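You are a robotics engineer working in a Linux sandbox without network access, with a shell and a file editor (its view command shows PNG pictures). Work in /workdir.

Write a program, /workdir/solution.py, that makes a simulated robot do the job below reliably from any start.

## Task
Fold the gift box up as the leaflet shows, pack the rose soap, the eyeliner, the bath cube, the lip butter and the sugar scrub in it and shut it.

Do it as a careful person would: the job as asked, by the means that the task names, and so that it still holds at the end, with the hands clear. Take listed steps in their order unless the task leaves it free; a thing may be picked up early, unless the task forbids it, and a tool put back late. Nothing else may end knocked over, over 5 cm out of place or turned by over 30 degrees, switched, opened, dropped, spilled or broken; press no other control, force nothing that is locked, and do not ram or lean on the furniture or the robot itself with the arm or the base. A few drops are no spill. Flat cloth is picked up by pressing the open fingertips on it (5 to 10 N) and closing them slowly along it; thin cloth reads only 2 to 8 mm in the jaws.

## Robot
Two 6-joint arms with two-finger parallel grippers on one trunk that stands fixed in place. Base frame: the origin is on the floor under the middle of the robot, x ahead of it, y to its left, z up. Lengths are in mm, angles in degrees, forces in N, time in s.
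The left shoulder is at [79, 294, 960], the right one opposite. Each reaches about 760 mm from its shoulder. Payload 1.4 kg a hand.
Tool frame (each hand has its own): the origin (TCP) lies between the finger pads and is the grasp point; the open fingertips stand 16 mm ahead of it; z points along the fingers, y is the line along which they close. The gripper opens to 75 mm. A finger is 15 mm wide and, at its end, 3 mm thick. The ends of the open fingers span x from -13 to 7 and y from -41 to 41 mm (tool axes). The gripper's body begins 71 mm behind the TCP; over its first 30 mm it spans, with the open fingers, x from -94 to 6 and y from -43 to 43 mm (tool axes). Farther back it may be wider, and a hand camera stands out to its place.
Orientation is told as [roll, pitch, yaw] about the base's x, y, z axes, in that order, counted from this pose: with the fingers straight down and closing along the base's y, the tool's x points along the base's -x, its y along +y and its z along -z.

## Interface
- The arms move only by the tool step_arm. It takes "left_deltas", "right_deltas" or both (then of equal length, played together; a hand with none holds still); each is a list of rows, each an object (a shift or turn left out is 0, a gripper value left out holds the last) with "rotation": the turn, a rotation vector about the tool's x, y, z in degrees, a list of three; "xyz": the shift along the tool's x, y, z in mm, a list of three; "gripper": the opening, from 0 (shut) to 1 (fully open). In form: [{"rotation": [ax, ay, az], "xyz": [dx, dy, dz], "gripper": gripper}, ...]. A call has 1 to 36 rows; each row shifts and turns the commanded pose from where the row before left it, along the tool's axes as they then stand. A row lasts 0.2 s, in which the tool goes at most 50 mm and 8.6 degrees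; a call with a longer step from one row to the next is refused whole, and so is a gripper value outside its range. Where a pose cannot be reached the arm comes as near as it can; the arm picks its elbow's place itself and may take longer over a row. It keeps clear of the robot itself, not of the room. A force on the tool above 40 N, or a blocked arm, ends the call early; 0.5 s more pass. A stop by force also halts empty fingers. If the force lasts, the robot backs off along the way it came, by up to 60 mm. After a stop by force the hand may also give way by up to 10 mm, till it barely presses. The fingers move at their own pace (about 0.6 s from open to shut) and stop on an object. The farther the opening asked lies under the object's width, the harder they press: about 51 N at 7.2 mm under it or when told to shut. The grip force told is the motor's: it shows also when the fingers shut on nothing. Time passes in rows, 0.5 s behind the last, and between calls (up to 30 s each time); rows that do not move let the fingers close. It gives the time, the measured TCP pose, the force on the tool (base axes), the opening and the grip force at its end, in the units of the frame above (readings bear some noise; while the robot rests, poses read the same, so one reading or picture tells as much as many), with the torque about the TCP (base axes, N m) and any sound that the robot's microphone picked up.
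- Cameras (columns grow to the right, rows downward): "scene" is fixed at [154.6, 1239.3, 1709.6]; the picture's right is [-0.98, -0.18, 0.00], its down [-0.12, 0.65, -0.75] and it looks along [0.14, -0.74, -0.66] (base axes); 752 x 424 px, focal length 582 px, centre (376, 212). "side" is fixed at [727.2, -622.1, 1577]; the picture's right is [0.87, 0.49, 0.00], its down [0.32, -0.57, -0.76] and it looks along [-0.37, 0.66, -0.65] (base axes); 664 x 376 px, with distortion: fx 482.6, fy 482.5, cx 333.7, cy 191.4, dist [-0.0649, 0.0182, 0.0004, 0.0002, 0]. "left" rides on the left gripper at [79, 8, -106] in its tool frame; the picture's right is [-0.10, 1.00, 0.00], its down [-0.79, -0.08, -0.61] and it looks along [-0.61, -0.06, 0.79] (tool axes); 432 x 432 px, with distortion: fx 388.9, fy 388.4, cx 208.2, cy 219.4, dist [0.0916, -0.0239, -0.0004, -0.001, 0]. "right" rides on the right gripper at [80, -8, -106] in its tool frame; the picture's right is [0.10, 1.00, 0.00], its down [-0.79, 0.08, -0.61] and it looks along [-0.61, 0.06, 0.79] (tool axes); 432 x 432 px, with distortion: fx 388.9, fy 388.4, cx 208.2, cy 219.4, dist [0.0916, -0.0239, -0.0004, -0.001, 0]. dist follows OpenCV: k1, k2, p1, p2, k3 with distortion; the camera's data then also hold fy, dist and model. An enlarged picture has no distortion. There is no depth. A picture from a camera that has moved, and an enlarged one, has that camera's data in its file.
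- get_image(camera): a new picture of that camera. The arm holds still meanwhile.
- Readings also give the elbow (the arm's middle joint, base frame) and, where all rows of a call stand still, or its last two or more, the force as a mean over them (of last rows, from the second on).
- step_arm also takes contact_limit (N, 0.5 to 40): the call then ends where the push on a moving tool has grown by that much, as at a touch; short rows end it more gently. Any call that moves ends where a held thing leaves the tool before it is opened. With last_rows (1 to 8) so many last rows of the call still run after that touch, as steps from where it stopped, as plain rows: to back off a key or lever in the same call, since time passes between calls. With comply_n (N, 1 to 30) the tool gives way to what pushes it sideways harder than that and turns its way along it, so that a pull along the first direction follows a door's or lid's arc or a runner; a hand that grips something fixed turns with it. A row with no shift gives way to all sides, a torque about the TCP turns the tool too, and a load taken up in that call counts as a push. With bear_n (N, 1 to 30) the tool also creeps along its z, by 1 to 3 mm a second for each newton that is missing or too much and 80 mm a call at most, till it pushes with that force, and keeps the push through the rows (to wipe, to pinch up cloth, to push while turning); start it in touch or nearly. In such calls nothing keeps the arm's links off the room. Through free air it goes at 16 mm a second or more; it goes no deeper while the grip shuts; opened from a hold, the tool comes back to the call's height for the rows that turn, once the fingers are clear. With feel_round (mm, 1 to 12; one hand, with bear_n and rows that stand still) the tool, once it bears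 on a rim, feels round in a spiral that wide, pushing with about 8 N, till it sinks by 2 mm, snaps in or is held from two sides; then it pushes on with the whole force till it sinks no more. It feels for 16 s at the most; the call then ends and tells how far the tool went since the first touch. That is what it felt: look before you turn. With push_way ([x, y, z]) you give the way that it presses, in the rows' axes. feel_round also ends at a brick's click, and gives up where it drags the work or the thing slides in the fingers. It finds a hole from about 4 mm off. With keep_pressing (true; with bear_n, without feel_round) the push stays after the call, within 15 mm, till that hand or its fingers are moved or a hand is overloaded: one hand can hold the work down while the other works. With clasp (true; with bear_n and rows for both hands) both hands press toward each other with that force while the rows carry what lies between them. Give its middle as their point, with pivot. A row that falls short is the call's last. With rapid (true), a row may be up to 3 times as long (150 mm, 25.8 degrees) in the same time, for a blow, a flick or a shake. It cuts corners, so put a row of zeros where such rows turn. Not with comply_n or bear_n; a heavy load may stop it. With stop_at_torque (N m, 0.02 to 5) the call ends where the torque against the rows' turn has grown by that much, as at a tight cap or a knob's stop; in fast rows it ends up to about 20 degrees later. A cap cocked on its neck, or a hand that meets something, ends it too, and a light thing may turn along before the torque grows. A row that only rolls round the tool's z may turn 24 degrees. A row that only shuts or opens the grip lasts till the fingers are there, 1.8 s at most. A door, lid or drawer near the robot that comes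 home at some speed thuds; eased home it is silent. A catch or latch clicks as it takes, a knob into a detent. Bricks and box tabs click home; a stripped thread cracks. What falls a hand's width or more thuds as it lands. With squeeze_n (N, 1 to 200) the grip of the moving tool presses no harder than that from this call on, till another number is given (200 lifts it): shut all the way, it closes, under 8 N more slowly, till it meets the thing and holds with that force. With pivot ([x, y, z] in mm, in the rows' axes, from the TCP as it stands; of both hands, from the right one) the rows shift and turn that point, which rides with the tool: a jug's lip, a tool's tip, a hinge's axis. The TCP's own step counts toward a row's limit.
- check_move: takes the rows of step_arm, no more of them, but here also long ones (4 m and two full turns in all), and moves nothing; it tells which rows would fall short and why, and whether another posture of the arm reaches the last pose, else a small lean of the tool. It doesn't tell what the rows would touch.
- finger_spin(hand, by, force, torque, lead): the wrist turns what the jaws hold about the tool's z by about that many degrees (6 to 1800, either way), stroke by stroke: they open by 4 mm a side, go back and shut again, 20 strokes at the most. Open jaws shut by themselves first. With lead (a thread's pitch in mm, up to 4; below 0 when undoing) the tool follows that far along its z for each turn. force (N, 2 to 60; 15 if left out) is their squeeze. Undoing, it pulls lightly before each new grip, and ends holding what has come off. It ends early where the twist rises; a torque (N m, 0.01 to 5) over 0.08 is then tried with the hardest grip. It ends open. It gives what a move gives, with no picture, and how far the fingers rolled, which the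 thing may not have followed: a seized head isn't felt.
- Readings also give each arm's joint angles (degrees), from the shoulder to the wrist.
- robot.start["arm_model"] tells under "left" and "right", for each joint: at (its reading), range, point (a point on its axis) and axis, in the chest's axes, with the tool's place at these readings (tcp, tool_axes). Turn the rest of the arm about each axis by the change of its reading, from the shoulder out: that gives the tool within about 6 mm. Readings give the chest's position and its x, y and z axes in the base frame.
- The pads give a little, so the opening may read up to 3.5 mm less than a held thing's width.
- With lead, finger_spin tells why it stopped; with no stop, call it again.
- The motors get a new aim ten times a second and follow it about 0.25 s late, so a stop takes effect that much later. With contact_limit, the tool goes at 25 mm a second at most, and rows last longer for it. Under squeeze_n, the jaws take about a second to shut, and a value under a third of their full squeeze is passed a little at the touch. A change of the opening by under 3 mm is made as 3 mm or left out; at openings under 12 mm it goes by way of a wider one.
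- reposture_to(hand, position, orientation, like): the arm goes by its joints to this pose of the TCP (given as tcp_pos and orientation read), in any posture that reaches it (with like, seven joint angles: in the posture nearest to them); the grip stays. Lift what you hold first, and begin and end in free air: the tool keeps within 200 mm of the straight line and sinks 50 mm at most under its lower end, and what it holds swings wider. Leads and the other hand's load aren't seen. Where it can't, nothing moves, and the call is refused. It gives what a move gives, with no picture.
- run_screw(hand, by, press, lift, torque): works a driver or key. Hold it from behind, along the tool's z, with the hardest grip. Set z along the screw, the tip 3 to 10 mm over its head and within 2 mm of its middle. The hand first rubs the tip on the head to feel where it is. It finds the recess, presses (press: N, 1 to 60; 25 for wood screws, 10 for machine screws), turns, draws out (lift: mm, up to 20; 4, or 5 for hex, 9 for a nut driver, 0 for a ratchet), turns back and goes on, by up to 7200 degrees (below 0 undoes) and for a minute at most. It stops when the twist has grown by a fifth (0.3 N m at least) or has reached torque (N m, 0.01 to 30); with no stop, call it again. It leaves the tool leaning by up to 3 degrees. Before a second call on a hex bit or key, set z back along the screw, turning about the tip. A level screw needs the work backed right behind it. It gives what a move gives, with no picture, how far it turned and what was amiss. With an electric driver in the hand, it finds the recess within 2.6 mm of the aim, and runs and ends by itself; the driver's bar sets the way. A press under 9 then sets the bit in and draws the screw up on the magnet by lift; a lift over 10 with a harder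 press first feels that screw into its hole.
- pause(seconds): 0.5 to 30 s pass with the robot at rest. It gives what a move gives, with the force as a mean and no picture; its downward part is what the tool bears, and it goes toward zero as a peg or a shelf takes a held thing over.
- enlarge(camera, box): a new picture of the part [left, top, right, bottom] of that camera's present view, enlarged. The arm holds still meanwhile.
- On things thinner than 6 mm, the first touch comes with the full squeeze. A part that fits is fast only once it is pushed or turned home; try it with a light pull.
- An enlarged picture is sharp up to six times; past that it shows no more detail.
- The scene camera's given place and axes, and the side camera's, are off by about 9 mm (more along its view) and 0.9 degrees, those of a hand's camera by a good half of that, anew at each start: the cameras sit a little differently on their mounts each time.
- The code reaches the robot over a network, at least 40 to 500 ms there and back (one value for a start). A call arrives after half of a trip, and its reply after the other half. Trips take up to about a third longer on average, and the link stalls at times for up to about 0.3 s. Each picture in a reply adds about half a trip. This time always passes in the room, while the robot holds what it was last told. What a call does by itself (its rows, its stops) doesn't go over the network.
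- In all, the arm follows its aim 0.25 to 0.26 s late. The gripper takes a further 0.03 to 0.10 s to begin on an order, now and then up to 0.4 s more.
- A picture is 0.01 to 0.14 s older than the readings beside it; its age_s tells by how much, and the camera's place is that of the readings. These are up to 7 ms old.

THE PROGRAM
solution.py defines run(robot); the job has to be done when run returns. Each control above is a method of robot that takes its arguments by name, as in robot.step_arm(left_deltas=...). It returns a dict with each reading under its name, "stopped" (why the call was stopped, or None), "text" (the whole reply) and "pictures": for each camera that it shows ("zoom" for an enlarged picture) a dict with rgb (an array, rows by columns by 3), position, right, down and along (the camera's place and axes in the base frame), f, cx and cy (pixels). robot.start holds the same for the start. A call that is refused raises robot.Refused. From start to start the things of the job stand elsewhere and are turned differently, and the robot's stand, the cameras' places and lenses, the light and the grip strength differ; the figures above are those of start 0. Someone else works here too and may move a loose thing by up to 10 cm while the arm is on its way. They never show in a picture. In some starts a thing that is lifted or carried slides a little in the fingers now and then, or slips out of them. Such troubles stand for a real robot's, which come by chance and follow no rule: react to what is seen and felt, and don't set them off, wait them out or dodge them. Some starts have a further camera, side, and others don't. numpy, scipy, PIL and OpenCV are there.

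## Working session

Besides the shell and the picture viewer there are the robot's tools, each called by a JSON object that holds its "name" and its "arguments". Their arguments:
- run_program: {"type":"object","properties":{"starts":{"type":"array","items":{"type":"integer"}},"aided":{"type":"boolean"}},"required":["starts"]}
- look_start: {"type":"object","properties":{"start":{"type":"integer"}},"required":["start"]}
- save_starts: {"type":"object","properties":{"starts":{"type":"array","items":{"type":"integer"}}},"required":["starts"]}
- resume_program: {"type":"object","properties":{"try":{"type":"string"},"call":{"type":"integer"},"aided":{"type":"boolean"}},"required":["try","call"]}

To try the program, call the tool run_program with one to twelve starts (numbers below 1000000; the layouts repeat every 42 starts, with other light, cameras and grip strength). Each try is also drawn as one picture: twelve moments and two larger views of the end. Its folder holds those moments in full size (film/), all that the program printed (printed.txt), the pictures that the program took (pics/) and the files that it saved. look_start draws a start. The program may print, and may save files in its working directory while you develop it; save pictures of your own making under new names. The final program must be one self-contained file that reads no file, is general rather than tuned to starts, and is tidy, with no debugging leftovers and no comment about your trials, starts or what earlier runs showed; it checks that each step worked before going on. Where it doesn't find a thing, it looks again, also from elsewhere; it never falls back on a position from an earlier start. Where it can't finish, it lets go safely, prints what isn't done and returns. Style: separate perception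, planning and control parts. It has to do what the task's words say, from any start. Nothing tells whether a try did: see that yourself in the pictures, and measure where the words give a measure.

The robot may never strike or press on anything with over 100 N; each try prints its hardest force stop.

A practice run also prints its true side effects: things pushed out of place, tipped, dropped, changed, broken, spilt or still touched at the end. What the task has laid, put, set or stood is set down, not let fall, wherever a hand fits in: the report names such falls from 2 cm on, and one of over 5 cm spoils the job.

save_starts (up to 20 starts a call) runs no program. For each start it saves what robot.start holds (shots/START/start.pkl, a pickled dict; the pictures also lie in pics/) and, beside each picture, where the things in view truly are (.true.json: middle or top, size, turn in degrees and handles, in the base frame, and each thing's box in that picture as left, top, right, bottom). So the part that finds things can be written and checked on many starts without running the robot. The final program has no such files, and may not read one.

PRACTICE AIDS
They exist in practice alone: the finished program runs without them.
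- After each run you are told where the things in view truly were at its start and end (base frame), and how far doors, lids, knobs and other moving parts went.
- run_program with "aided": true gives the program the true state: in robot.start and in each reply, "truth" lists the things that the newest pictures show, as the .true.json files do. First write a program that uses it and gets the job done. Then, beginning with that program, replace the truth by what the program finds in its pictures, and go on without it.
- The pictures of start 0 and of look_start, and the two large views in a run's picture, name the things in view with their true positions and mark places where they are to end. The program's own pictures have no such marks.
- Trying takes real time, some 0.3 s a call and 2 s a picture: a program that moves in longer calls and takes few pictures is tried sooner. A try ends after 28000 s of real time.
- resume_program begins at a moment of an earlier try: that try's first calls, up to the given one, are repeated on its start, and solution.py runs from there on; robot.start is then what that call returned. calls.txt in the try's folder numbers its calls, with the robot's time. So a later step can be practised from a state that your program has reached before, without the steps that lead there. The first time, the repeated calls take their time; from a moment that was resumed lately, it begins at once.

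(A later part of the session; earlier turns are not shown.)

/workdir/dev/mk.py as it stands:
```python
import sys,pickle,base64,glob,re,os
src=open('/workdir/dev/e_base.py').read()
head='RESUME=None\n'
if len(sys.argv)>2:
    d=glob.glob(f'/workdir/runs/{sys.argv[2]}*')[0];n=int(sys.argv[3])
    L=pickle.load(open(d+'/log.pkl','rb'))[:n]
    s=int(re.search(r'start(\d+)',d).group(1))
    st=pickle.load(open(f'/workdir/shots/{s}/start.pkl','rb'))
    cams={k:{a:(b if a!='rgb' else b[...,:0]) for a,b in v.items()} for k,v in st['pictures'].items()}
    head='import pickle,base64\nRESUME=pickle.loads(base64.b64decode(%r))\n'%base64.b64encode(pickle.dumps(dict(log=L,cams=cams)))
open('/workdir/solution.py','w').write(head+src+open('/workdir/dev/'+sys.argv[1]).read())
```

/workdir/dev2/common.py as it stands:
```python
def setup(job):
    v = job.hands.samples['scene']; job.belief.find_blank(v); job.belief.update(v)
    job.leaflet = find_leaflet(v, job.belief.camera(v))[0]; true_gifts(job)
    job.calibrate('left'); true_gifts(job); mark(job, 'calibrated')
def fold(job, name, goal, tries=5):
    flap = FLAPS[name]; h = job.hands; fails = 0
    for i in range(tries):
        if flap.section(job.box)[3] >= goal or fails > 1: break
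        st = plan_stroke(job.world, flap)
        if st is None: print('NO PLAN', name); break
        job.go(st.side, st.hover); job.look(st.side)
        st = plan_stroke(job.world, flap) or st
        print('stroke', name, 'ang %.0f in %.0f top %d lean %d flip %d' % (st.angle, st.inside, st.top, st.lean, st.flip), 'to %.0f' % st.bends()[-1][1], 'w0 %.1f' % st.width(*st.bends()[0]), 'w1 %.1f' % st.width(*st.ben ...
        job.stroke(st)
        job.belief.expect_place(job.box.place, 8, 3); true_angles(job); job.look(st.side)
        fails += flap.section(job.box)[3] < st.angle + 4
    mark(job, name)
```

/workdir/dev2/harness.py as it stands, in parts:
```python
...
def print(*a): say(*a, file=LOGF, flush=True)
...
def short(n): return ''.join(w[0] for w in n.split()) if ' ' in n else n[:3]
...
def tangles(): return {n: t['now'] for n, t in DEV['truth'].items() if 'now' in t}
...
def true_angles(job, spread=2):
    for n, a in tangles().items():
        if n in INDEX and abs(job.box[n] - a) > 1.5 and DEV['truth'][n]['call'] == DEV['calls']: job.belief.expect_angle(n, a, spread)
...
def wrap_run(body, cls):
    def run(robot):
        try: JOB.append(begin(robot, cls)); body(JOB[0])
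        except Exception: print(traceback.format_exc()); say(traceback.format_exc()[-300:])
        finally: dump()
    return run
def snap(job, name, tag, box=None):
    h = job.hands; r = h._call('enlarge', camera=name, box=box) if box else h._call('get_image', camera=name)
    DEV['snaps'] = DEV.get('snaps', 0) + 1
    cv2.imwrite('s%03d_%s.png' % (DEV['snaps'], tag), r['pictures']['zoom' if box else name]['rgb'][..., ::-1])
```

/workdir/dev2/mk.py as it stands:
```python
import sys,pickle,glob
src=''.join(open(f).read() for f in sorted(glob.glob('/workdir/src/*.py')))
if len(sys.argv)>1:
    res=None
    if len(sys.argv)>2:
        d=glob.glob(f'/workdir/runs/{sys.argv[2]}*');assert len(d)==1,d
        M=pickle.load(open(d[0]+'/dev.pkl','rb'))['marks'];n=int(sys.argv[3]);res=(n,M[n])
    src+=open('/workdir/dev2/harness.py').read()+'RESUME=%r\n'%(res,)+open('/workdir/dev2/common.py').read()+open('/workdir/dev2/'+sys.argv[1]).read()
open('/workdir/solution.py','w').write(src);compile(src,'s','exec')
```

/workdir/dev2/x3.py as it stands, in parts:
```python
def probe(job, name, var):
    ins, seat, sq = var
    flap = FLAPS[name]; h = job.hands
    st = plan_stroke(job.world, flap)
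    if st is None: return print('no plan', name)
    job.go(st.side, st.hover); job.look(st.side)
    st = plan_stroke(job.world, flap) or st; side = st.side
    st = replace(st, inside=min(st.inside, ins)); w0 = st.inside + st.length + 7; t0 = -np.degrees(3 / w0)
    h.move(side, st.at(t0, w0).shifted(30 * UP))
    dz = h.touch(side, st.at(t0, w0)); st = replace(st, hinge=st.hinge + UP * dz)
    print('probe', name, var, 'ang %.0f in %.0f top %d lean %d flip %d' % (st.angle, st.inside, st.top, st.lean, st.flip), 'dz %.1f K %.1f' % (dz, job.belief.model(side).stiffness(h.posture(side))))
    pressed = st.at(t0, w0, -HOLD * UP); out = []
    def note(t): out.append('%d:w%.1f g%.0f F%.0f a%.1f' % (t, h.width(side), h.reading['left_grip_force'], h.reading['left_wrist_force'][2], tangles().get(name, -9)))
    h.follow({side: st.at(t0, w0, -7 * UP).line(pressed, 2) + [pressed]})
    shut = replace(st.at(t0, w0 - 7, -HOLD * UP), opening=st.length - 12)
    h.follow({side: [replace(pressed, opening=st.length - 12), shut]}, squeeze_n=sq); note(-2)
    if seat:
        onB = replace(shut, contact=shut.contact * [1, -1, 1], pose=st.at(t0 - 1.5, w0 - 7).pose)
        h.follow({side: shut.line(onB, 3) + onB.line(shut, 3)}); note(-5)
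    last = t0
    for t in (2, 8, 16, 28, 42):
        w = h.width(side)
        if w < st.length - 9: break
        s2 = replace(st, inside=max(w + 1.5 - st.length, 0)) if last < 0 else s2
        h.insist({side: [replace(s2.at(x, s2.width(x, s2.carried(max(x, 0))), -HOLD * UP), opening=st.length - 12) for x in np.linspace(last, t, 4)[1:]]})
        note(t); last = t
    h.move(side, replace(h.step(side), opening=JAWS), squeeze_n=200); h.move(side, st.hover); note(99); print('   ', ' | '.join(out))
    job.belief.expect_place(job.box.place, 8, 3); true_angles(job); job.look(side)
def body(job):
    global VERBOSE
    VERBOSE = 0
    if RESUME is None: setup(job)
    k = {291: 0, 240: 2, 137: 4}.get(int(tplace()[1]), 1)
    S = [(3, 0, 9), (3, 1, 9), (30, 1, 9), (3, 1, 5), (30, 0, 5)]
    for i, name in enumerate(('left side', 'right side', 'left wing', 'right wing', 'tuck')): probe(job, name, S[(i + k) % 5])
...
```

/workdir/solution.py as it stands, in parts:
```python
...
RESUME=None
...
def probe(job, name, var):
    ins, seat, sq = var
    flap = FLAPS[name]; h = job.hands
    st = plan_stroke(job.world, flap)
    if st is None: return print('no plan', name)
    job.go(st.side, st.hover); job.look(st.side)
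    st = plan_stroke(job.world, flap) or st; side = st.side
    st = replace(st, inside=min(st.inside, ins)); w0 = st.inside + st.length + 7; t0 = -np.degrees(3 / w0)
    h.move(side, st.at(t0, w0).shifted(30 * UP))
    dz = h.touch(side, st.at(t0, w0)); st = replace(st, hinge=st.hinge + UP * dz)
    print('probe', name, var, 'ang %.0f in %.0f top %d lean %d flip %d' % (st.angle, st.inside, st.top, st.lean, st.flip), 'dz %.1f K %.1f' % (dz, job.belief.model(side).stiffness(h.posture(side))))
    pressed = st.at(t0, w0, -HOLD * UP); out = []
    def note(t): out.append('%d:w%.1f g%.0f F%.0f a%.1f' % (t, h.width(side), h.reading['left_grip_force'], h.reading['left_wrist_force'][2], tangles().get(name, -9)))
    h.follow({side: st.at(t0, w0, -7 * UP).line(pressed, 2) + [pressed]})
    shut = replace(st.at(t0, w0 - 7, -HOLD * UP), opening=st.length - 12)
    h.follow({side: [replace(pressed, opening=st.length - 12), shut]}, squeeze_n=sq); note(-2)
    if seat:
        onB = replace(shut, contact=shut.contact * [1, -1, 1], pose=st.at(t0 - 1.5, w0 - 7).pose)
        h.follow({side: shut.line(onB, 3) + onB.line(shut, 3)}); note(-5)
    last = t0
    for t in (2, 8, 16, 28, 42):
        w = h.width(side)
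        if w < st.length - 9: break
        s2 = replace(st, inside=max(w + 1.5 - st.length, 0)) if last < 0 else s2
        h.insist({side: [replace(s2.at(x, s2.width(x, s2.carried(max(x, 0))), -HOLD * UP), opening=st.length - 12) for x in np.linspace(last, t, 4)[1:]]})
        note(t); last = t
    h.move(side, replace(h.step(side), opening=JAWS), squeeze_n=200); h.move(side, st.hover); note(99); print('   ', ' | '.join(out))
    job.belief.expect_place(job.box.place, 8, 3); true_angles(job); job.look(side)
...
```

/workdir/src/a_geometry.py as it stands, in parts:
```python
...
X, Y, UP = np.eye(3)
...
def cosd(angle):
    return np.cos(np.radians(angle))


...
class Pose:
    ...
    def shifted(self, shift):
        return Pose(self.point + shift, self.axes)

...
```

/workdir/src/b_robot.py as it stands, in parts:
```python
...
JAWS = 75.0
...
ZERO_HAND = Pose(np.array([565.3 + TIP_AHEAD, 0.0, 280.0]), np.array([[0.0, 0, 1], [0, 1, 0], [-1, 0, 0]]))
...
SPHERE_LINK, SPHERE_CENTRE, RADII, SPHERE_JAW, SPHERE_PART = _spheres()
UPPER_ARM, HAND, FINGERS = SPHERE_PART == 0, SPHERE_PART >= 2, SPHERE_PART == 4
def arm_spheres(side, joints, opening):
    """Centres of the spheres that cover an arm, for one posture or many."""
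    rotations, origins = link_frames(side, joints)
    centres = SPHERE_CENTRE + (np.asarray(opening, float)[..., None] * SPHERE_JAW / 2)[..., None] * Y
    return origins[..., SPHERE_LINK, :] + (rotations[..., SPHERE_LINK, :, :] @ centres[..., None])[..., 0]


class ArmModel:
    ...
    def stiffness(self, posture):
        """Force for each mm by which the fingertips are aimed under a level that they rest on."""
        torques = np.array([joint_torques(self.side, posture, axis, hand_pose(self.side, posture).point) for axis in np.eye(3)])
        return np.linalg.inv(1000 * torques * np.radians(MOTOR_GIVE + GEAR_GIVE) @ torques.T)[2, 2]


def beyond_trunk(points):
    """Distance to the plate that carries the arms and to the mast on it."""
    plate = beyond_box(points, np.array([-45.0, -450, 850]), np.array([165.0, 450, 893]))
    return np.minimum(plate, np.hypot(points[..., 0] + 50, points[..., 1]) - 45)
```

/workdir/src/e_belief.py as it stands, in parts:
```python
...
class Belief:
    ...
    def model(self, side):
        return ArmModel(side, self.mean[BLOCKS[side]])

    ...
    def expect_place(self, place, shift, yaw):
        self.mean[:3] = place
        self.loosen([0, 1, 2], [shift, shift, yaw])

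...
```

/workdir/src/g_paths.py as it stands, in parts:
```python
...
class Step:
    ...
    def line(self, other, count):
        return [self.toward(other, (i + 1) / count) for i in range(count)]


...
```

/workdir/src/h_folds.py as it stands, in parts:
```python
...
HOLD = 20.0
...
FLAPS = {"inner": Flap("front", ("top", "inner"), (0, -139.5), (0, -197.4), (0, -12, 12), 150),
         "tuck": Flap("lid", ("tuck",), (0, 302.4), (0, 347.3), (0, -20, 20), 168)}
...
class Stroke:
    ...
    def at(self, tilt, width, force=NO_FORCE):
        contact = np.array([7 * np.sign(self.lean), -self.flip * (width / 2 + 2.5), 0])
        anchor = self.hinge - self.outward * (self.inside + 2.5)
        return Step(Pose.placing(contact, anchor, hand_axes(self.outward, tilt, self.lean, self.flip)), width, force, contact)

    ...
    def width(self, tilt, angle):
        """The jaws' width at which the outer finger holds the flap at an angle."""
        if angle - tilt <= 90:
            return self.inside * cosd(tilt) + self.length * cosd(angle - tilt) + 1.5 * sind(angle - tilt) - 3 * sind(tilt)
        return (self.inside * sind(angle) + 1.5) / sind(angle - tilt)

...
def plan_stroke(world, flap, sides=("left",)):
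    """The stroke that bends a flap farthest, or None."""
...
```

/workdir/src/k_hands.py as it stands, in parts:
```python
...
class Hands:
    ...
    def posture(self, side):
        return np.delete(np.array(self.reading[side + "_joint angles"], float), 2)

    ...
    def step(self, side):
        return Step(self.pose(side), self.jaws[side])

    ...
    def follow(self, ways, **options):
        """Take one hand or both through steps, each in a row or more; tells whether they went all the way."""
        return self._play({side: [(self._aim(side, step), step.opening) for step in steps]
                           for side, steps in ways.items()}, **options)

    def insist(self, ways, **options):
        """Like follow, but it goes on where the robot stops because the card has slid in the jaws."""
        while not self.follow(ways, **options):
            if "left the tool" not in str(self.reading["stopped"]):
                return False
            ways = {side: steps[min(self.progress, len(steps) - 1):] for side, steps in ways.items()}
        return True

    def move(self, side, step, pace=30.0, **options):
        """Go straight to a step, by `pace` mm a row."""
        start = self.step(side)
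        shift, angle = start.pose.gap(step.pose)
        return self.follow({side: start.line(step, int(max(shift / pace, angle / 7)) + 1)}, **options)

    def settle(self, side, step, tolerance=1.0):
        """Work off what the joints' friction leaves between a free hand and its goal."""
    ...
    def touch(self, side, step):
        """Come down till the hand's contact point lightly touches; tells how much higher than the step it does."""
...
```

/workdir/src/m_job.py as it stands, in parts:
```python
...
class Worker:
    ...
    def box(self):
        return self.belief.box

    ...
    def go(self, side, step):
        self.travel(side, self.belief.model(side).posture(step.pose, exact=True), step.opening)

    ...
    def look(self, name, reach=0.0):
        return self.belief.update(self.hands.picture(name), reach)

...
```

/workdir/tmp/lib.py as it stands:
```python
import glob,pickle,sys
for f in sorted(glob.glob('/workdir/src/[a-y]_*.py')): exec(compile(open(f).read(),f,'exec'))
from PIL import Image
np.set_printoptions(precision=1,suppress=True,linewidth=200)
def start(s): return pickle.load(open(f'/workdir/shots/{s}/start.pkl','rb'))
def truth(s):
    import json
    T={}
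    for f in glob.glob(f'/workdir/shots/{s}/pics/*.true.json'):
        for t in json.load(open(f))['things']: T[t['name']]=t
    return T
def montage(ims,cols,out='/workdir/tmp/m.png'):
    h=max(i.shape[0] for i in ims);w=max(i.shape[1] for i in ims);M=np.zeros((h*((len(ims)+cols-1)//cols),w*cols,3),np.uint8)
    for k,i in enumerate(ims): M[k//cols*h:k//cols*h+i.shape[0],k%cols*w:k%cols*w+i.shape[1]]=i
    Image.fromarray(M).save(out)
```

```bash
cd /workdir
python3 - <<'E'
s=open('/workdir/dev2/x3.py').read()
s=s.replace("""    shut = replace(""","""    K = job.belief.model(side).stiffness(h.posture(side)); F = h.reading['left_wrist_force'][2]
    st = replace(st, hinge=st.hinge + UP * np.clip(0.7 * (F - HOLD - 2) / K, -1.5, 1.5)); pressed = st.at(t0, w0, -HOLD * UP); note(-1)
    shut = replace(""")
s=s.replace("pose=st.at(t0 - 1.5, w0 - 7).pose)","pose=shut.pose)")
s=s.replace("    last = t0\n","    last = t0; snap(job, side, short(name), [110, 120, 310, 260])\n")
s=s.replace("for t in (2, 8, 16, 28, 42):","for t in (8, 25, st.top):").replace("np.linspace(last, t, 4)","np.linspace(last, t, 5)")
s=s.replace("if w < st.length - 9: break","if w < st.length - 11: break").replace("opening=st.length - 12","opening=st.length - 16")
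s=s.replace("inside=max(w + 1.5 - st.length, 0))","inside=w + 1.5 - st.length)")
s=s.replace("S = [(3, 0, 9), (3, 1, 9), (30, 1, 9), (3, 1, 5), (30, 0, 5)]","S = [(-3, 0, 9), (-3, 1, 9), (2, 1, 9), (-7, 0, 9), (2, 1, 13)]")
open('/workdir/dev2/x3.py','w').write(s)
E
python3 dev2/mk.py x3.py && python3 tmp/fake.py 18; tail -4 tmp/log.txt; rm -f tmp/s0*.png
```

```text
probe right wing (2, 1, 9) ang -0 in 2 top 60 lean -15 flip 1 dz -10.9 K 1.2
    -1:w54.4 g0 F-1 a-9.0 | -2:w29.4 g0 F-1 a-9.0 | -5:w29.4 g0 F-1 a-9.0 | 99:w75.0 g0 F-1 a-9.0
probe tuck (-7, 0, 9) ang 0 in -7 top 60 lean 0 flip 1 dz -9.3 K 1.8
    -1:w44.9 g0 F-1 a-9.0 | -2:w28.9 g0 F-1 a-9.0 | 99:w75.0 g0 F-1 a-9.0
```

{"name": "run_program", "arguments": {"starts": [15,25,18], "aided": true}}

```text
start 15: the program ran to its end; ended at 151 s after 89 calls; force stops 0; side effects: none; picture: runs/030_start15/film.png
truly, at the start (base frame, mm): gift box middle [384.0, 291.0, 741.0], turned 13.0 degrees; rose soap middle [316.0, 18.0, 750.0], turned 108.0 degrees; gift box inside top [384.0, 293.0, 743.0], turned 13.0 degrees; eyeliner middle [429.0, 28.0, 749.0], turned 93.0 degrees; bath cube middle [584.0, -106.0, 750.0], turned -43.0 degrees; lip butter middle [569.0, 66.0, 749.0], turned 31.0 degrees; sugar scrub middle [632.0, -24.0, 750.0], turned -46.0 degrees; gift box left front ear middle [304.0, 157.0, 741.0], turned to -0.0 degrees (shut 90.0, open 0.0); gift box left side middle [278.0, 267.0, 741.0], turned to -0.0 degrees (shut 90.0, open 0.0); gift box front wall middle [409.0, 181.0, 741.0], turned to -0.0 degrees (shut 90.0, open 0.0); gift box wall top middle [416.0, 152.0, 741.0], turned to -0.0 degrees (shut 90.0, open 0.0); gift box inner wall middle [423.0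, 123.0, 741.0], turned to -0.0 degrees (shut 90.0, open 0.0); gift box right front ear middle [514.0, 206.0, 741.0], turned to -0.0 degrees (shut 90.0, open 0.0); gift box left back ear middle [253.0, 377.0, 741.0], turned to 0.0 degrees (shut 90.0, open 0.0); gift box right side middle [489.0, 316.0, 741.0], turned to -0.0 degrees (shut 90.0, open 0.0); gift box back wall middle [359.0, 402.0, 741.0], turned to -0.0 degrees (shut 90.0, open 0.0)
truly, at the end (base frame, mm): gift box middle [378.0, 290.0, 742.0], turned 14.0 degrees; rose soap middle [316.0, 18.0, 750.0], turned 108.0 degrees; gift box inside top [378.0, 291.0, 743.0], turned 14.0 degrees; eyeliner middle [429.0, 28.0, 749.0], turned 93.0 degrees; bath cube middle [584.0, -106.0, 750.0], turned -43.0 degrees; lip butter middle [569.0, 66.0, 749.0], turned 31.0 degrees; sugar scrub middle [632.0, -24.0, 750.0], turned -46.0 degrees; gift box lid flap middle [300.0, 602.0, 752.0], turned to 28.4 degrees (shut 90.0, open 0.0); gift box lid middle [325.0, 505.0, 742.0], turned to -0.0 degrees (shut 90.0, open 0.0); gift box left lid wing middle [230.0, 484.0, 747.0], turned to 14.9 degrees (shut 90.0, open 0.0); gift box right lid wing middle [419.0, 531.0, 742.0], turned to 0.1 degrees (shut 90.0, open 0.0); gift box back wall middle [351.0, 400.0, 742.0], turned to 0.0 degrees (shut 90.0, open 0.0); gift box right back ear middle [456.0, 425.0, 742.0], turned to 0.1 degrees (shut 90.0, open 0.0); gift box left back ear middle [246.0, 373.0, 742.0], turned to 0.1 degrees (shut 90.0, open 0.0); gift box inner wall middle [420.0, 122.0, 742.0], turned to -0.0 degrees (shut 90.0, open 0.0); gift box left front ear middle [300.0, 155.0, 742.0], turned to 0.0 degrees (shut 90.0, open 0.0)
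truly, parts that move: gift box left front ear turns from 90 (shut) to 0 (open) degrees: -0 at the start, -0 to -0 on the way, 0 at the end; gift box left side turns from 90 (shut) to 0 (open) degrees: -0 at the start, -0 to 11 on the way, 0 at the end; gift box front wall turns from 90 (shut) to 0 (open) degrees: -0 at the start, -0 to -0 on the way, 0 at the end; gift box wall top turns from 90 (shut) to 0 (open) degrees: -0 at the start, -0 to -0 on the way, -0 at the end; gift box inner wall turns from 90 (shut) to 0 (open) degrees: -0 at the start, -0 to -0 on the way, -0 at the end; gift box right front ear turns from 90 (shut) to 0 (open) degrees: -0 at the start, -0 to -0 on the way, 0 at the end; gift box left back ear turns from 90 (shut) to 0 (open) degrees: 0 at the start, 0 to 0.1 on the way, 0.1 at the end; gift box right side turns from 90 (shut) to 0 (open) degrees: -0 at the start, -0 to 11 on the way, 0.3 at the end

start 25: the program ran to its end; ended at 129 s after 92 calls; force stops 0; side effects: none; picture: runs/030_start25/film.png
truly, at the start (base frame, mm): gift box middle [401.0, 240.0, 741.0], turned 8.0 degrees; rose soap middle [475.0, -130.0, 750.0], turned -96.0 degrees; gift box inside top [400.0, 241.0, 743.0], turned 8.0 degrees; eyeliner middle [336.0, -89.0, 749.0], turned -113.0 degrees; bath cube middle [533.0, 3.0, 750.0], turned 110.0 degrees; lip butter middle [653.0, -27.0, 749.0], turned 146.0 degrees; sugar scrub middle [591.0, -150.0, 750.0], turned 171.0 degrees; gift box left side middle [293.0, 225.0, 741.0], turned to -0.0 degrees (shut 90.0, open 0.0); gift box left front ear middle [309.0, 114.0, 741.0], turned to -0.0 degrees (shut 90.0, open 0.0); gift box front wall middle [416.0, 128.0, 741.0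], turned to -0.0 degrees (shut 90.0, open 0.0); gift box wall top middle [420.0, 98.0, 741.0], turned to -0.0 degrees (shut 90.0, open 0.0); gift box inner wall middle [424.0, 69.0, 741.0], turned to -0.0 degrees (shut 90.0, open 0.0); gift box left back ear middle [278.0, 337.0, 741.0], turned to 0.0 degrees (shut 90.0, open 0.0); gift box back wall middle [385.0, 352.0, 741.0], turned to -0.0 degrees (shut 90.0, open 0.0); gift box right side middle [508.0, 255.0, 741.0], turned to -0.0 degrees (shut 90.0, open 0.0); gift box right front ear middle [523.0, 143.0, 741.0], turned to -0.0 degrees (shut 90.0, open 0.0)
truly, at the end (base frame, mm): gift box middle [397.0, 245.0, 742.0], turned 8.0 degrees; rose soap middle [475.0, -130.0, 750.0], turned -96.0 degrees; gift box inside top [397.0, 247.0, 743.0], turned 8.0 degrees; eyeliner middle [336.0, -89.0, 749.0], turned -113.0 degrees; bath cube middle [533.0, 3.0, 750.0], turned 110.0 degrees; lip butter middle [653.0, -27.0, 749.0], turned 146.0 degrees; sugar scrub middle [591.0, -150.0, 750.0], turned 171.0 degrees; gift box lid flap middle [353.0, 564.0, 752.0], turned to 28.9 degrees (shut 90.0, open 0.0); gift box lid middle [367.0, 464.0, 741.0], turned to -0.0 degrees (shut 90.0, open 0.0); gift box left lid wing middle [271.0, 455.0, 748.0], turned to 19.3 degrees (shut 90.0, open 0.0); gift box right lid wing middle [463.0, 481.0, 743.0], turned to 3.1 degrees (shut 90.0, open 0.0); gift box back wall middle [382.0, 357.0, 742.0], turned to -0.0 degrees (shut 90.0, open 0.0); gift box left back ear middle [275.0, 342.0, 742.0], turned to 0.0 degrees (shut 90.0, open 0.0); gift box right back ear middle [489.0, 371.0, 742.0], turned to 0.1 degrees (shut 90.0, open 0.0); gift box left side middle [290.0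, 230.0, 742.0], turned to 0.0 degrees (shut 90.0, open 0.0); gift box right side middle [504.0, 260.0, 742.0], turned to 0.0 degrees (shut 90.0, open 0.0)
truly, parts that move: gift box left side turns from 90 (shut) to 0 (open) degrees: -0 at the start, -0 to 12.3 on the way, 0 at the end; gift box left front ear turns from 90 (shut) to 0 (open) degrees: -0 at the start, -0 to -0 on the way, 0 at the end; gift box front wall turns from 90 (shut) to 0 (open) degrees: -0 at the start, -0 to -0 on the way, 0 at the end; gift box wall top turns from 90 (shut) to 0 (open) degrees: -0 at the start, -0 to -0 on the way, 0 at the end; gift box inner wall turns from 90 (shut) to 0 (open) degrees: -0 at the start, -0 to -0 on the way, 0 at the end; gift box left back ear turns from 90 (shut) to 0 (open) degrees: 0 at the start, 0 to 0 on the way, 0 at the end; gift box back wall turns from 90 (shut) to 0 (open) degrees: -0 at the start, -0 to -0 on the way, -0 at the end; gift box right side turns from 90 (shut) to 0 (open) degrees: -0 at the start, -0 to -0 on the way, 0 at the end

start 18: the program ran to its end; ended at 133 s after 94 calls; force stops 4, the hardest at 60 N; side effects: none; picture: runs/030_start18/film.png
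truly, at the start (base frame, mm): gift box middle [385.0, 137.0, 741.0], turned 7.0 degrees; rose soap middle [220.0, -183.0, 750.0], turned 49.0 degrees; gift box inside top [385.0, 138.0, 743.0], turned 7.0 degrees; eyeliner middle [393.0, -234.0, 749.0], turned 74.0 degrees; bath cube middle [443.0, -151.0, 750.0], turned 73.0 degrees; lip butter middle [270.0, -301.0, 749.0], turned -22.0 degrees; sugar scrub middle [377.0, -125.0, 750.0], turned -86.0 degrees; gift box left front ear middle [292.0, 11.0, 741.0], turned to -0.0 degrees (shut 90.0, open 0.0); gift box left side middle [278.0, 123.0, 741.0], turned to -0.0 degrees (shut 90.0, open 0.0); gift box front wall middle [399.0, 24.0, 741.0], turned to -0.0 degrees (shut 90.0, open 0.0); gift box wall top middle [403.0, -5.0, 741.0], turned to -0.0 degrees (shut 90.0, open 0.0); gift box inner wall middle [407.0, -35.0, 741.0], turned to -0.0 degrees (shut 90.0, open 0.0); gift box left back ear middle [264.0, 235.0, 741.0], turned to 0.0 degrees (shut 90.0, open 0.0); gift box right front ear middle [506.0, 39.0, 741.0], turned to -0.0 degrees (shut 90.0, open 0.0); gift box back wall middle [371.0, 249.0, 741.0], turned to -0.0 degrees (shut 90.0, open 0.0); gift box right side middle [492.0, 150.0, 741.0], turned to -0.0 degrees (shut 90.0, open 0.0)
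truly, at the end (base frame, mm): gift box middle [380.0, 131.0, 742.0], turned 7.0 degrees; rose soap middle [220.0, -183.0, 750.0], turned 49.0 degrees; gift box inside top [380.0, 132.0, 743.0], turned 7.0 degrees; eyeliner middle [393.0, -234.0, 749.0], turned 74.0 degrees; bath cube middle [443.0, -151.0, 750.0], turned 73.0 degrees; lip butter middle [270.0, -301.0, 749.0], turned -22.0 degrees; sugar scrub middle [377.0, -125.0, 750.0], turned -86.0 degrees; gift box lid flap middle [342.0, 453.0, 742.0], turned to 0.0 degrees (shut 90.0, open 0.0); gift box lid middle [354.0, 350.0, 741.0], turned to 0.0 degrees (shut 90.0, open 0.0); gift box left lid wing middle [257.0, 342.0, 742.0], turned to 0.1 degrees (shut 90.0, open 0.0); gift box right lid wing middle [450.0, 365.0, 747.0], turned to 16.1 degrees (shut 90.0, open 0.0); gift box back wall middle [367.0, 243.0, 742.0], turned to -0.0 degrees (shut 90.0, open 0.0); gift box left back ear middle [261.0, 230.0, 751.0], turned to 0.0 degrees (shut 90.0, open 0.0); gift box right back ear middle [471.0, 254.0, 754.0], turned to -0.0 degrees (shut 90.0, open 0.0); gift box inner wall middle [400.0, -41.0, 742.0], turned to -0.0 degrees (shut 90.0, open 0.0); gift box left side middle [274.0, 118.0, 751.0], turned to 22.0 degrees (shut 90.0, open 0.0)
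truly, parts that move: gift box left front ear turns from 90 (shut) to 0 (open) degrees: -0 at the start, -0 to -0 on the way, 0 at the end; gift box left side turns from 90 (shut) to 0 (open) degrees: -0 at the start, -0 to 52.6 on the way, 22 at the end; gift box front wall turns from 90 (shut) to 0 (open) degrees: -0 at the start, -0 to 0.1 on the way, 0.1 at the end; gift box wall top turns from 90 (shut) to 0 (open) degrees: -0 at the start, -0 to -0 on the way, -0 at the end; gift box inner wall turns from 90 (shut) to 0 (open) degrees: -0 at the start, -0 to -0 on the way, -0 at the end; gift box left back ear turns from 90 (shut) to 0 (open) degrees: 0 at the start, 0 to 0 on the way, 0 at the end; gift box right front ear turns from 90 (shut) to 0 (open) degrees: -0 at the start, -0 to -0 on the way, 0 at the end; gift box back wall turns from 90 (shut) to 0 (open) degrees: -0 at the start, -0 to -0 on the way, -0 at the end
```

```bash
cd /workdir; cat runs/030*/log.txt | grep -v MARK | cut -c1-200
```

```text
probe left side (-3, 0, 9) ang 0 in -3 top 50 lean 0 flip 1 dz 1.1 K 7.9
    -1:w56.1 g0 F24 a-0.0 | -2:w46.8 g12 F28 a0.6 | 8:w46.8 g11 F25 a11.0 | 25:w37.2 g0 F15 a-0.0 | 99:w75.0 g0 F-0 a-0.0
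probe right side (-3, 1, 9) ang 0 in -3 top 60 lean 0 flip 1 dz 1.6 K 1.2
    -1:w57.4 g0 F22 a0.0 | -2:w48.4 g7 F22 a0.6 | -5:w48.4 g7 F22 a0.9 | 8:w48.4 g7 F22 a11.0 | 25:w35.6 g0 F21 a0.0 | 99:w74.7 g0 F0 a0.3
probe left wing (2, 1, 9) ang -0 in 2 top 50 lean 0 flip -1 dz 1.6 K 6.2
    -1:w53.6 g0 F26 a0.1 | -2:w44.3 g13 F24 a0.4 | -5:w44.3 g13 F31 a1.0 | 8:w44.0 g11 F22 a12.0 | 25:w43.4 g7 F22 a29.2 | 50:w31.3 g0 F14 a14.9 | 99:w75.0 g0 F1 a14.9
probe right wing (-7, 0, 9) ang -0 in -7 top 60 lean 0 flip -1 dz 1.9 K 1.1
    -1:w45.3 g0 F20 a0.0 | -2:w37.8 g12 F22 a0.6 | 8:w28.8 g0 F21 a0.0 | 99:w75.0 g0 F1 a0.0
probe tuck (2, 1, 13) ang 0 in 2 top 60 lean 0 flip 1 dz 2.6 K 1.4
    -1:w53.6 g0 F22 a0.1 | -2:w46.2 g12 F22 a0.4 | -5:w45.0 g14 F24 a0.4 | 8:w44.6 g12 F23 a11.6 | 25:w43.7 g8 F20 a28.9 | 60:w40.9 g11 F23 a62.3 | 99:w74.7 g0 F-2 a28.4
probe left side (2, 1, 13) ang -0 in 2 top 50 lean -15 flip 1 dz 1.3 K 6.2
    -1:w61.9 g0 F22 a0.0 | -2:w51.5 g9 F24 a0.4 | -5:w51.5 g9 F23 a0.1 | 8:w51.1 g14 F24 a10.6 | 25:w50.4 g10 F20 a27.5 | 50:w48.6 g9 F15 a52.6 | 99:w74.9 g0 F-0 a22.0
probe right side (-3, 0, 9) ang 0 in -3 top 60 lean 0 flip -1 dz 0.1 K 1.2
    -1:w56.9 g0 F26 a0.0 | -2:w49.0 g8 F24 a-0.0 | 8:w49.0 g8 F25 a10.7 | 25:w49.0 g9 F27 a27.7 | 60:w48.6 g8 F22 a63.0 | 99:w74.5 g0 F-0 a29.1
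probe left wing (-3, 1, 9) ang 0 in -3 top 45 lean 0 flip -1 dz -2.0 K 6.9
  STOP 50 stopped in row 3 (left hand): the force on the tool passed its limit at 49 N (the readings []
  STOP 51 stopped in row 2 (left hand): the force on the tool passed its limit at 60 N (the readings []
  STOP 52 stopped in row 3 (left hand): the force on the tool passed its limit at 50 N (the readings []
  STOP 54 stopped in row 4 (left hand): the force on the tool passed its limit at 48 N (the readings []
    -1:w49.3 g0 F24 a0.0 | -2:w46.4 g0 F19 a0.0 | -5:w41.0 g0 F22 a0.0 | 8:w38.9 g3 F20 a1.7 | 25:w28.4 g0 F25 a0.0 | 99:w74.5 g0 F-1 a0.0
probe right wing (2, 1, 9) ang -0 in 2 top 60 lean -15 flip 1 dz 1.4 K 1.1
    -1:w54.0 g0 F23 a0.1 | -2:w44.6 g8 F22 a1.0 | -5:w44.6 g8 F19 a0.9 | 8:w44.3 g7 F20 a11.7 | 25:w41.8 g10 F15 a29.0 | 60:w30.2 g0 F10 a16.1 | 99:w74.9 g0 F0 a16.1
probe tuck (-7, 0, 9) ang 0 in -7 top 60 lean 0 flip 1 dz 1.2 K 2.0
    -1:w44.3 g0 F21 a0.0 | -2:w36.0 g9 F22 a0.4 | 8:w36.0 g10 F24 a11.4 | 25:w29.5 g0 F18 a0.0 | 99:w74.9 g0 F-0 a0.0
probe left side (2, 1, 9) ang -0 in 2 top 45 lean 0 flip 1 dz -4.1 K 5.9
    -1:w62.1 g0 F24 a0.0 | -2:w56.8 g10 F23 a0.8 | -5:w56.8 g10 F24 a0.8 | 8:w56.4 g8 F16 a12.3 | 25:w38.6 g0 F7 a0.0 | 99:w74.8 g0 F-0 a0.0
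probe right side (-7, 0, 9) ang 0 in -7 top 60 lean 0 flip 1 dz 1.1 K 1.1
    -1:w52.4 g0 F22 a0.0 | -2:w41.9 g10 F22 a0.0 | 99:w74.8 g0 F-1 a0.0
probe left wing (2, 1, 13) ang -0 in 2 top 45 lean 0 flip -1 dz 1.4 K 5.2
    -1:w54.5 g0 F14 a0.0 | -2:w43.9 g12 F23 a0.2 | -5:w43.9 g12 F24 a0.4 | 8:w43.7 g10 F25 a11.1 | 25:w41.4 g14 F22 a28.0 | 45:w41.4 g13 F18 a47.8 | 99:w75.0 g0 F-0 a19.3
probe right wing (-3, 0, 9) ang -0 in -3 top 60 lean 0 flip -1 dz 1.8 K 1.1
    -1:w49.0 g0 F21 a0.1 | -2:w42.1 g6 F21 a0.4 | 8:w42.1 g6 F21 a10.9 | 25:w30.1 g0 F20 a3.1 | 99:w75.0 g0 F-1 a3.1
probe tuck (-3, 1, 9) ang 0 in -3 top 60 lean 0 flip 1 dz 2.4 K 1.3
    -1:w48.3 g0 F21 a0.1 | -2:w40.5 g9 F23 a0.1 | -5:w40.5 g8 F22 a0.1 | 8:w40.2 g8 F23 a10.7 | 25:w40.2 g8 F22 a27.2 | 60:w40.2 g7 F27 a61.5 | 99:w75.0 g0 F-0 a28.9
```

```bash
cd /workdir
python3 - <<'E'
exec(open('/workdir/tmp/lib.py').read())
L=pickle.load(open('/workdir/runs/030_start18/dev.pkl','rb'))['log']
for l in L[44:56]:
    r=l['r'];q=np.delete(np.array(r['left_joint angles']),2);c=arm_spheres('left',q,r['left_width']);d=(beyond_trunk(c)-RADII)[~UPPER_ARM];i=d.argmin()
    print(l['call'],l['tool'],'t%.1f'%r['time'],np.array(r['left_tcp_pos']),np.array(r['left_orientation']),q,np.array(r['left_wrist_force']),np.round(r['left_moment'],2),'trunk %.0f'%d[i],(SPHERE_CENTRE[~UPPER_ARM][i]-ZERO_HAND.point)@ZERO_HAND.axes)
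print(L[49]['r']['text'][:900])
E
grep -n -A3 "^50\b\|^49\b" runs/030_start18/calls.txt | cut -c1-400 | head
```

```text
45 get_image t69.0 [269.5 355.5 827.9] [  0.5   0.9 -87.4] [ -2.5  -1.8 143.9  37.5  90.9 -89.8] [-0.6  0.   0.6] [ 0. -0.  0.] trunk 42 [ -8. -12. -80.]
46 step_arm t70.5 [255.9 354.6 786.9] [  1.7   1.  -87.4] [ -2.3   3.  152.2  23.   91.  -89.7] [ 2.1 -0.6  0.5] [0. 0. 0.] trunk 40 [ -8. -12. -80.]
47 step_arm t71.4 [255.5 354.2 766.8] [  1.8   1.  -87.5] [ -2.2   8.4 153.9  16.   91.  -89.7] [ 0.2 -0.8  1.2] [-0.  0. -0.] trunk 42 [ -12.  -26. -103.]
48 step_arm t72.2 [255.9 354.  763.3] [  1.7   1.  -87.6] [ -2.1   9.4 154.   14.9  91.  -89.7] [-1.6  0.3  0.8] [-0.   0.  -0.1] trunk 43 [ -12.  -26. -103.]
49 step_arm t73.6 [251.3 354.8 753.7] [  0.7   1.5 -87.3] [ -1.9  12.4 154.5  12.5  91.5 -89.2] [-0.2 -5.9 30.8] [-0.4  0.7  0.1] trunk 40 [ -12.  -26. -103.]
50 step_arm t74.7 [253.8 354.7 755.9] [  1.2   1.7 -87.5] [ -1.6  11.8 154.4  12.6  91.8 -89.1] [ 1.5 -4.1 23.9] [-0.3  0.5  0.1] trunk 42 [ -12.  -26. -103.]
51 step_arm t75.7 [255.  356.  756.2] [  1.8   1.7 -87.5] [ -2.1  11.6 154.6  12.   91.7 -89.6] [ 2.4 -2.8 19. ] [-0.3  0.5  0.1] trunk 43 [ -12.  -26. -103.]
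52 step_arm t76.8 [256.  357.6 755.7] [  1.2   2.3 -87.7] [ -2.   12.4 153.8  12.6  92.3 -89.8] [-1.9 -4.3 21.6] [-0.1 -0.5 -0.1] trunk 45 [ -12.  -26. -103.]
53 enlarge t76.8 [256.  357.6 755.7] [  1.2   2.3 -87.7] [ -2.   12.4 153.8  12.6  92.3 -89.8] [-1.9 -4.3 21.6] [-0.1 -0.5 -0.1] trunk 45 [ -12.  -26. -103.]
54 step_arm t78.2 [257.1 360.9 757.2] [ -1.3   3.1 -87.9] [ -2.3  14.  151.2  16.1  93.1 -90.1] [-0.4 -3.8 19.7] [-0.1 -0.5 -0.1] trunk 49 [ -12.  -26. -103.]
55 step_arm t79.8 [268.2 359.7 762.8] [-27.3  -0.6 -88.3] [ -3.9  34.2 122.5  50.5  90.5 -92.2] [ 3.1  1.9 25. ] [ 0.1 -0.4 -0. ] trunk 98 [ -3. -10. -62.]
56 step_arm t80.9 [250.9 360.1 776.2] [-33.   -0.4 -87.8] [ -4.2  34.5 121.5  56.9  90.7 -91.9] [ 3.2 -5.7 21.6] [-0.1 -0.8 -0.2] trunk 61 [ -3. -10. -62.]
time: 74.7
left_tcp_pos: [253.8, 354.7, 755.9]
left_orientation: [1.2, 1.7, -87.5]
left_wrist_force: [1.5, -4.1, 23.9]
left_moment: [-0.31, 0.5, 0.13]
left_width: 49.3
left_grip_force: 0.0
left_joint angles: [-1.6, 11.8, 0.0, 154.4, 12.6, 91.8, -89.1]
left_elbow: [134.1, 302.2, 1217.8]
right_tcp_pos: [320.6, -307.1, 951.5]
right_orientation: [0.2, -0.2, 0.2]
right_wrist_force: [-0.3, 0.7, 0.2]
right_moment: [0.0, -0.04, -0.01]
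right_width: 74.9
right_grip_force: 0.1
right_joint angles: [-1.4, 7.2, 0.0, 103.4, 69.2, 89.8, -1.7]
right_elbow: [112.9, -301.1, 1222.0]
left joints allow a turn about the tool's z of: [20.0, -70.0]
chest position: [-0.0, -0.4, 960.0]
chest axes: [[1.0, 0.0, 0.0002], [0.0, 1.0, 0.0004], [-0.0002, -0.0004, 1.0]]
stops so far: 1, the hardest at 49 N
stopped in row 3 (left hand): the force on the tool passed its limit at 49 N (the readings are from after the stop); 
49:49 73.6 s step_arm
50:50 74.7 s step_arm
51-51 75.7 s step_arm
52-52 76.8 s step_arm
53-53 76.9 s enlarge
```

```bash
cd /workdir; cat > dev2/x3.py <<'E'
def probe(job, name, var):
    ins, bear, sq, H = var
    flap = FLAPS[name]; h = job.hands
    st = plan_stroke(job.world, flap)
    if st is None: return print('no plan', name)
    job.go(st.side, st.hover); job.look(st.side)
    st = plan_stroke(job.world, flap) or st; side = st.side
    st = replace(st, inside=min(st.inside, ins)); w0 = st.inside + st.length + 7; t0 = -np.degrees(3 / w0)
    h.move(side, st.at(t0, w0).shifted(30 * UP))
    if bear: h.move(side, st.at(t0, w0).shifted(7 * UP)); h.settle(side, st.at(t0, w0).shifted(7 * UP)); dz = 1.5
    else: dz = h.touch(side, st.at(t0, w0))
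    st = replace(st, hinge=st.hinge + UP * dz)
    print('probe', name, var, 'ang %.0f in %.0f top %d lean %d flip %d' % (st.angle, st.inside, st.top, st.lean, st.flip), 'dz %.1f K %.1f' % (dz, job.belief.model(side).stiffness(h.posture(side))))
    pressed = st.at(t0, w0, -H * UP); out = []
    def note(t): out.append('%s:t%.1f w%.1f g%.0f F%s a%.1f' % (t, h.reading['time'], h.width(side), h.reading['left_grip_force'], np.round(h.reading['left_wrist_force']).astype(int), tangles().get(name, -9)))
    o = st.length - 16; note('0')
    way = [st.at(t0, w0)] * (1 + 2 * bear) + st.at(t0, w0).line(pressed, 3) + [pressed, replace(pressed, opening=o)]
    way += [replace(st.at(x, st.inside * cosd(x) + st.length - 1.5, -H * UP), opening=o) for x in [t0, 0, 4, 8, 13, 18, *np.arange(24, min(st.top, 45) + 1, 7)]]
    h.insist({side: way}, squeeze_n=sq, **({'bear_n': H - 2} if bear else {})); note('top')
    if bear:
        print('    ', [l for l in h.reading['text'].split('\n') if not l.startswith(('left_', 'right_', 'chest', 'time', 'left joints'))])
        h.follow({side: way[-1:]}); note('still')
    h.move(side, replace(h.step(side), opening=JAWS), squeeze_n=200); h.move(side, st.hover); note('up'); print('   ', ' | '.join(out), 'aim err', h.aims[side] - h.posture(side))
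    if bear: h.aims[side] = h.posture(side); h.trims[side] = np.zeros(6)
    job.belief.expect_place(job.box.place, 8, 3); true_angles(job); job.look(side)
def body(job):
    global VERBOSE
    VERBOSE = 0
    if RESUME is None: setup(job)
    for name, var in (('right side', (2, 0, 16, 22)), ('right wing', (2, 0, 15, 22)), ('left side', (2, 1, 15, 20)), ('left wing', (2, 1, 15, 20)), ('tuck', (2, 1, 15, 20))): probe(job, name, var)
run = wrap_run(body, Folder)
E
python3 dev2/mk.py x3.py && python3 tmp/fake.py 18; tail -4 tmp/log.txt; rm -f tmp/s0*.png
```

```text
    0:t53.1 w54.4 g0 F[ 0  0 -1] a-9.0 | top:t57.4 w29.4 g0 F[ 0  0 -1] a-9.0 | still:t58.3 w29.4 g0 F[ 0  0 -1] a-9.0 | up:t61.1 w75.0 g0 F[ 0  0 -1] a-9.0 aim err [ 0. -0.  0. -0.  0.  0.]
probe tuck (2, 1, 15, 20) ang 0 in 2 top 60 lean 0 flip 1 dz 1.5 K 1.8
     ['']
    0:t66.2 w53.9 g0 F[ 0  0 -1] a-9.0 | top:t70.5 w28.9 g0 F[ 0  0 -1] a-9.0 | still:t71.4 w28.9 g0 F[ 0  0 -1] a-9.0 | up:t74.0 w75.0 g0 F[ 0  0 -1] a-9.0 aim err [ 0.  0. -0.  0.  0.  0.]
```

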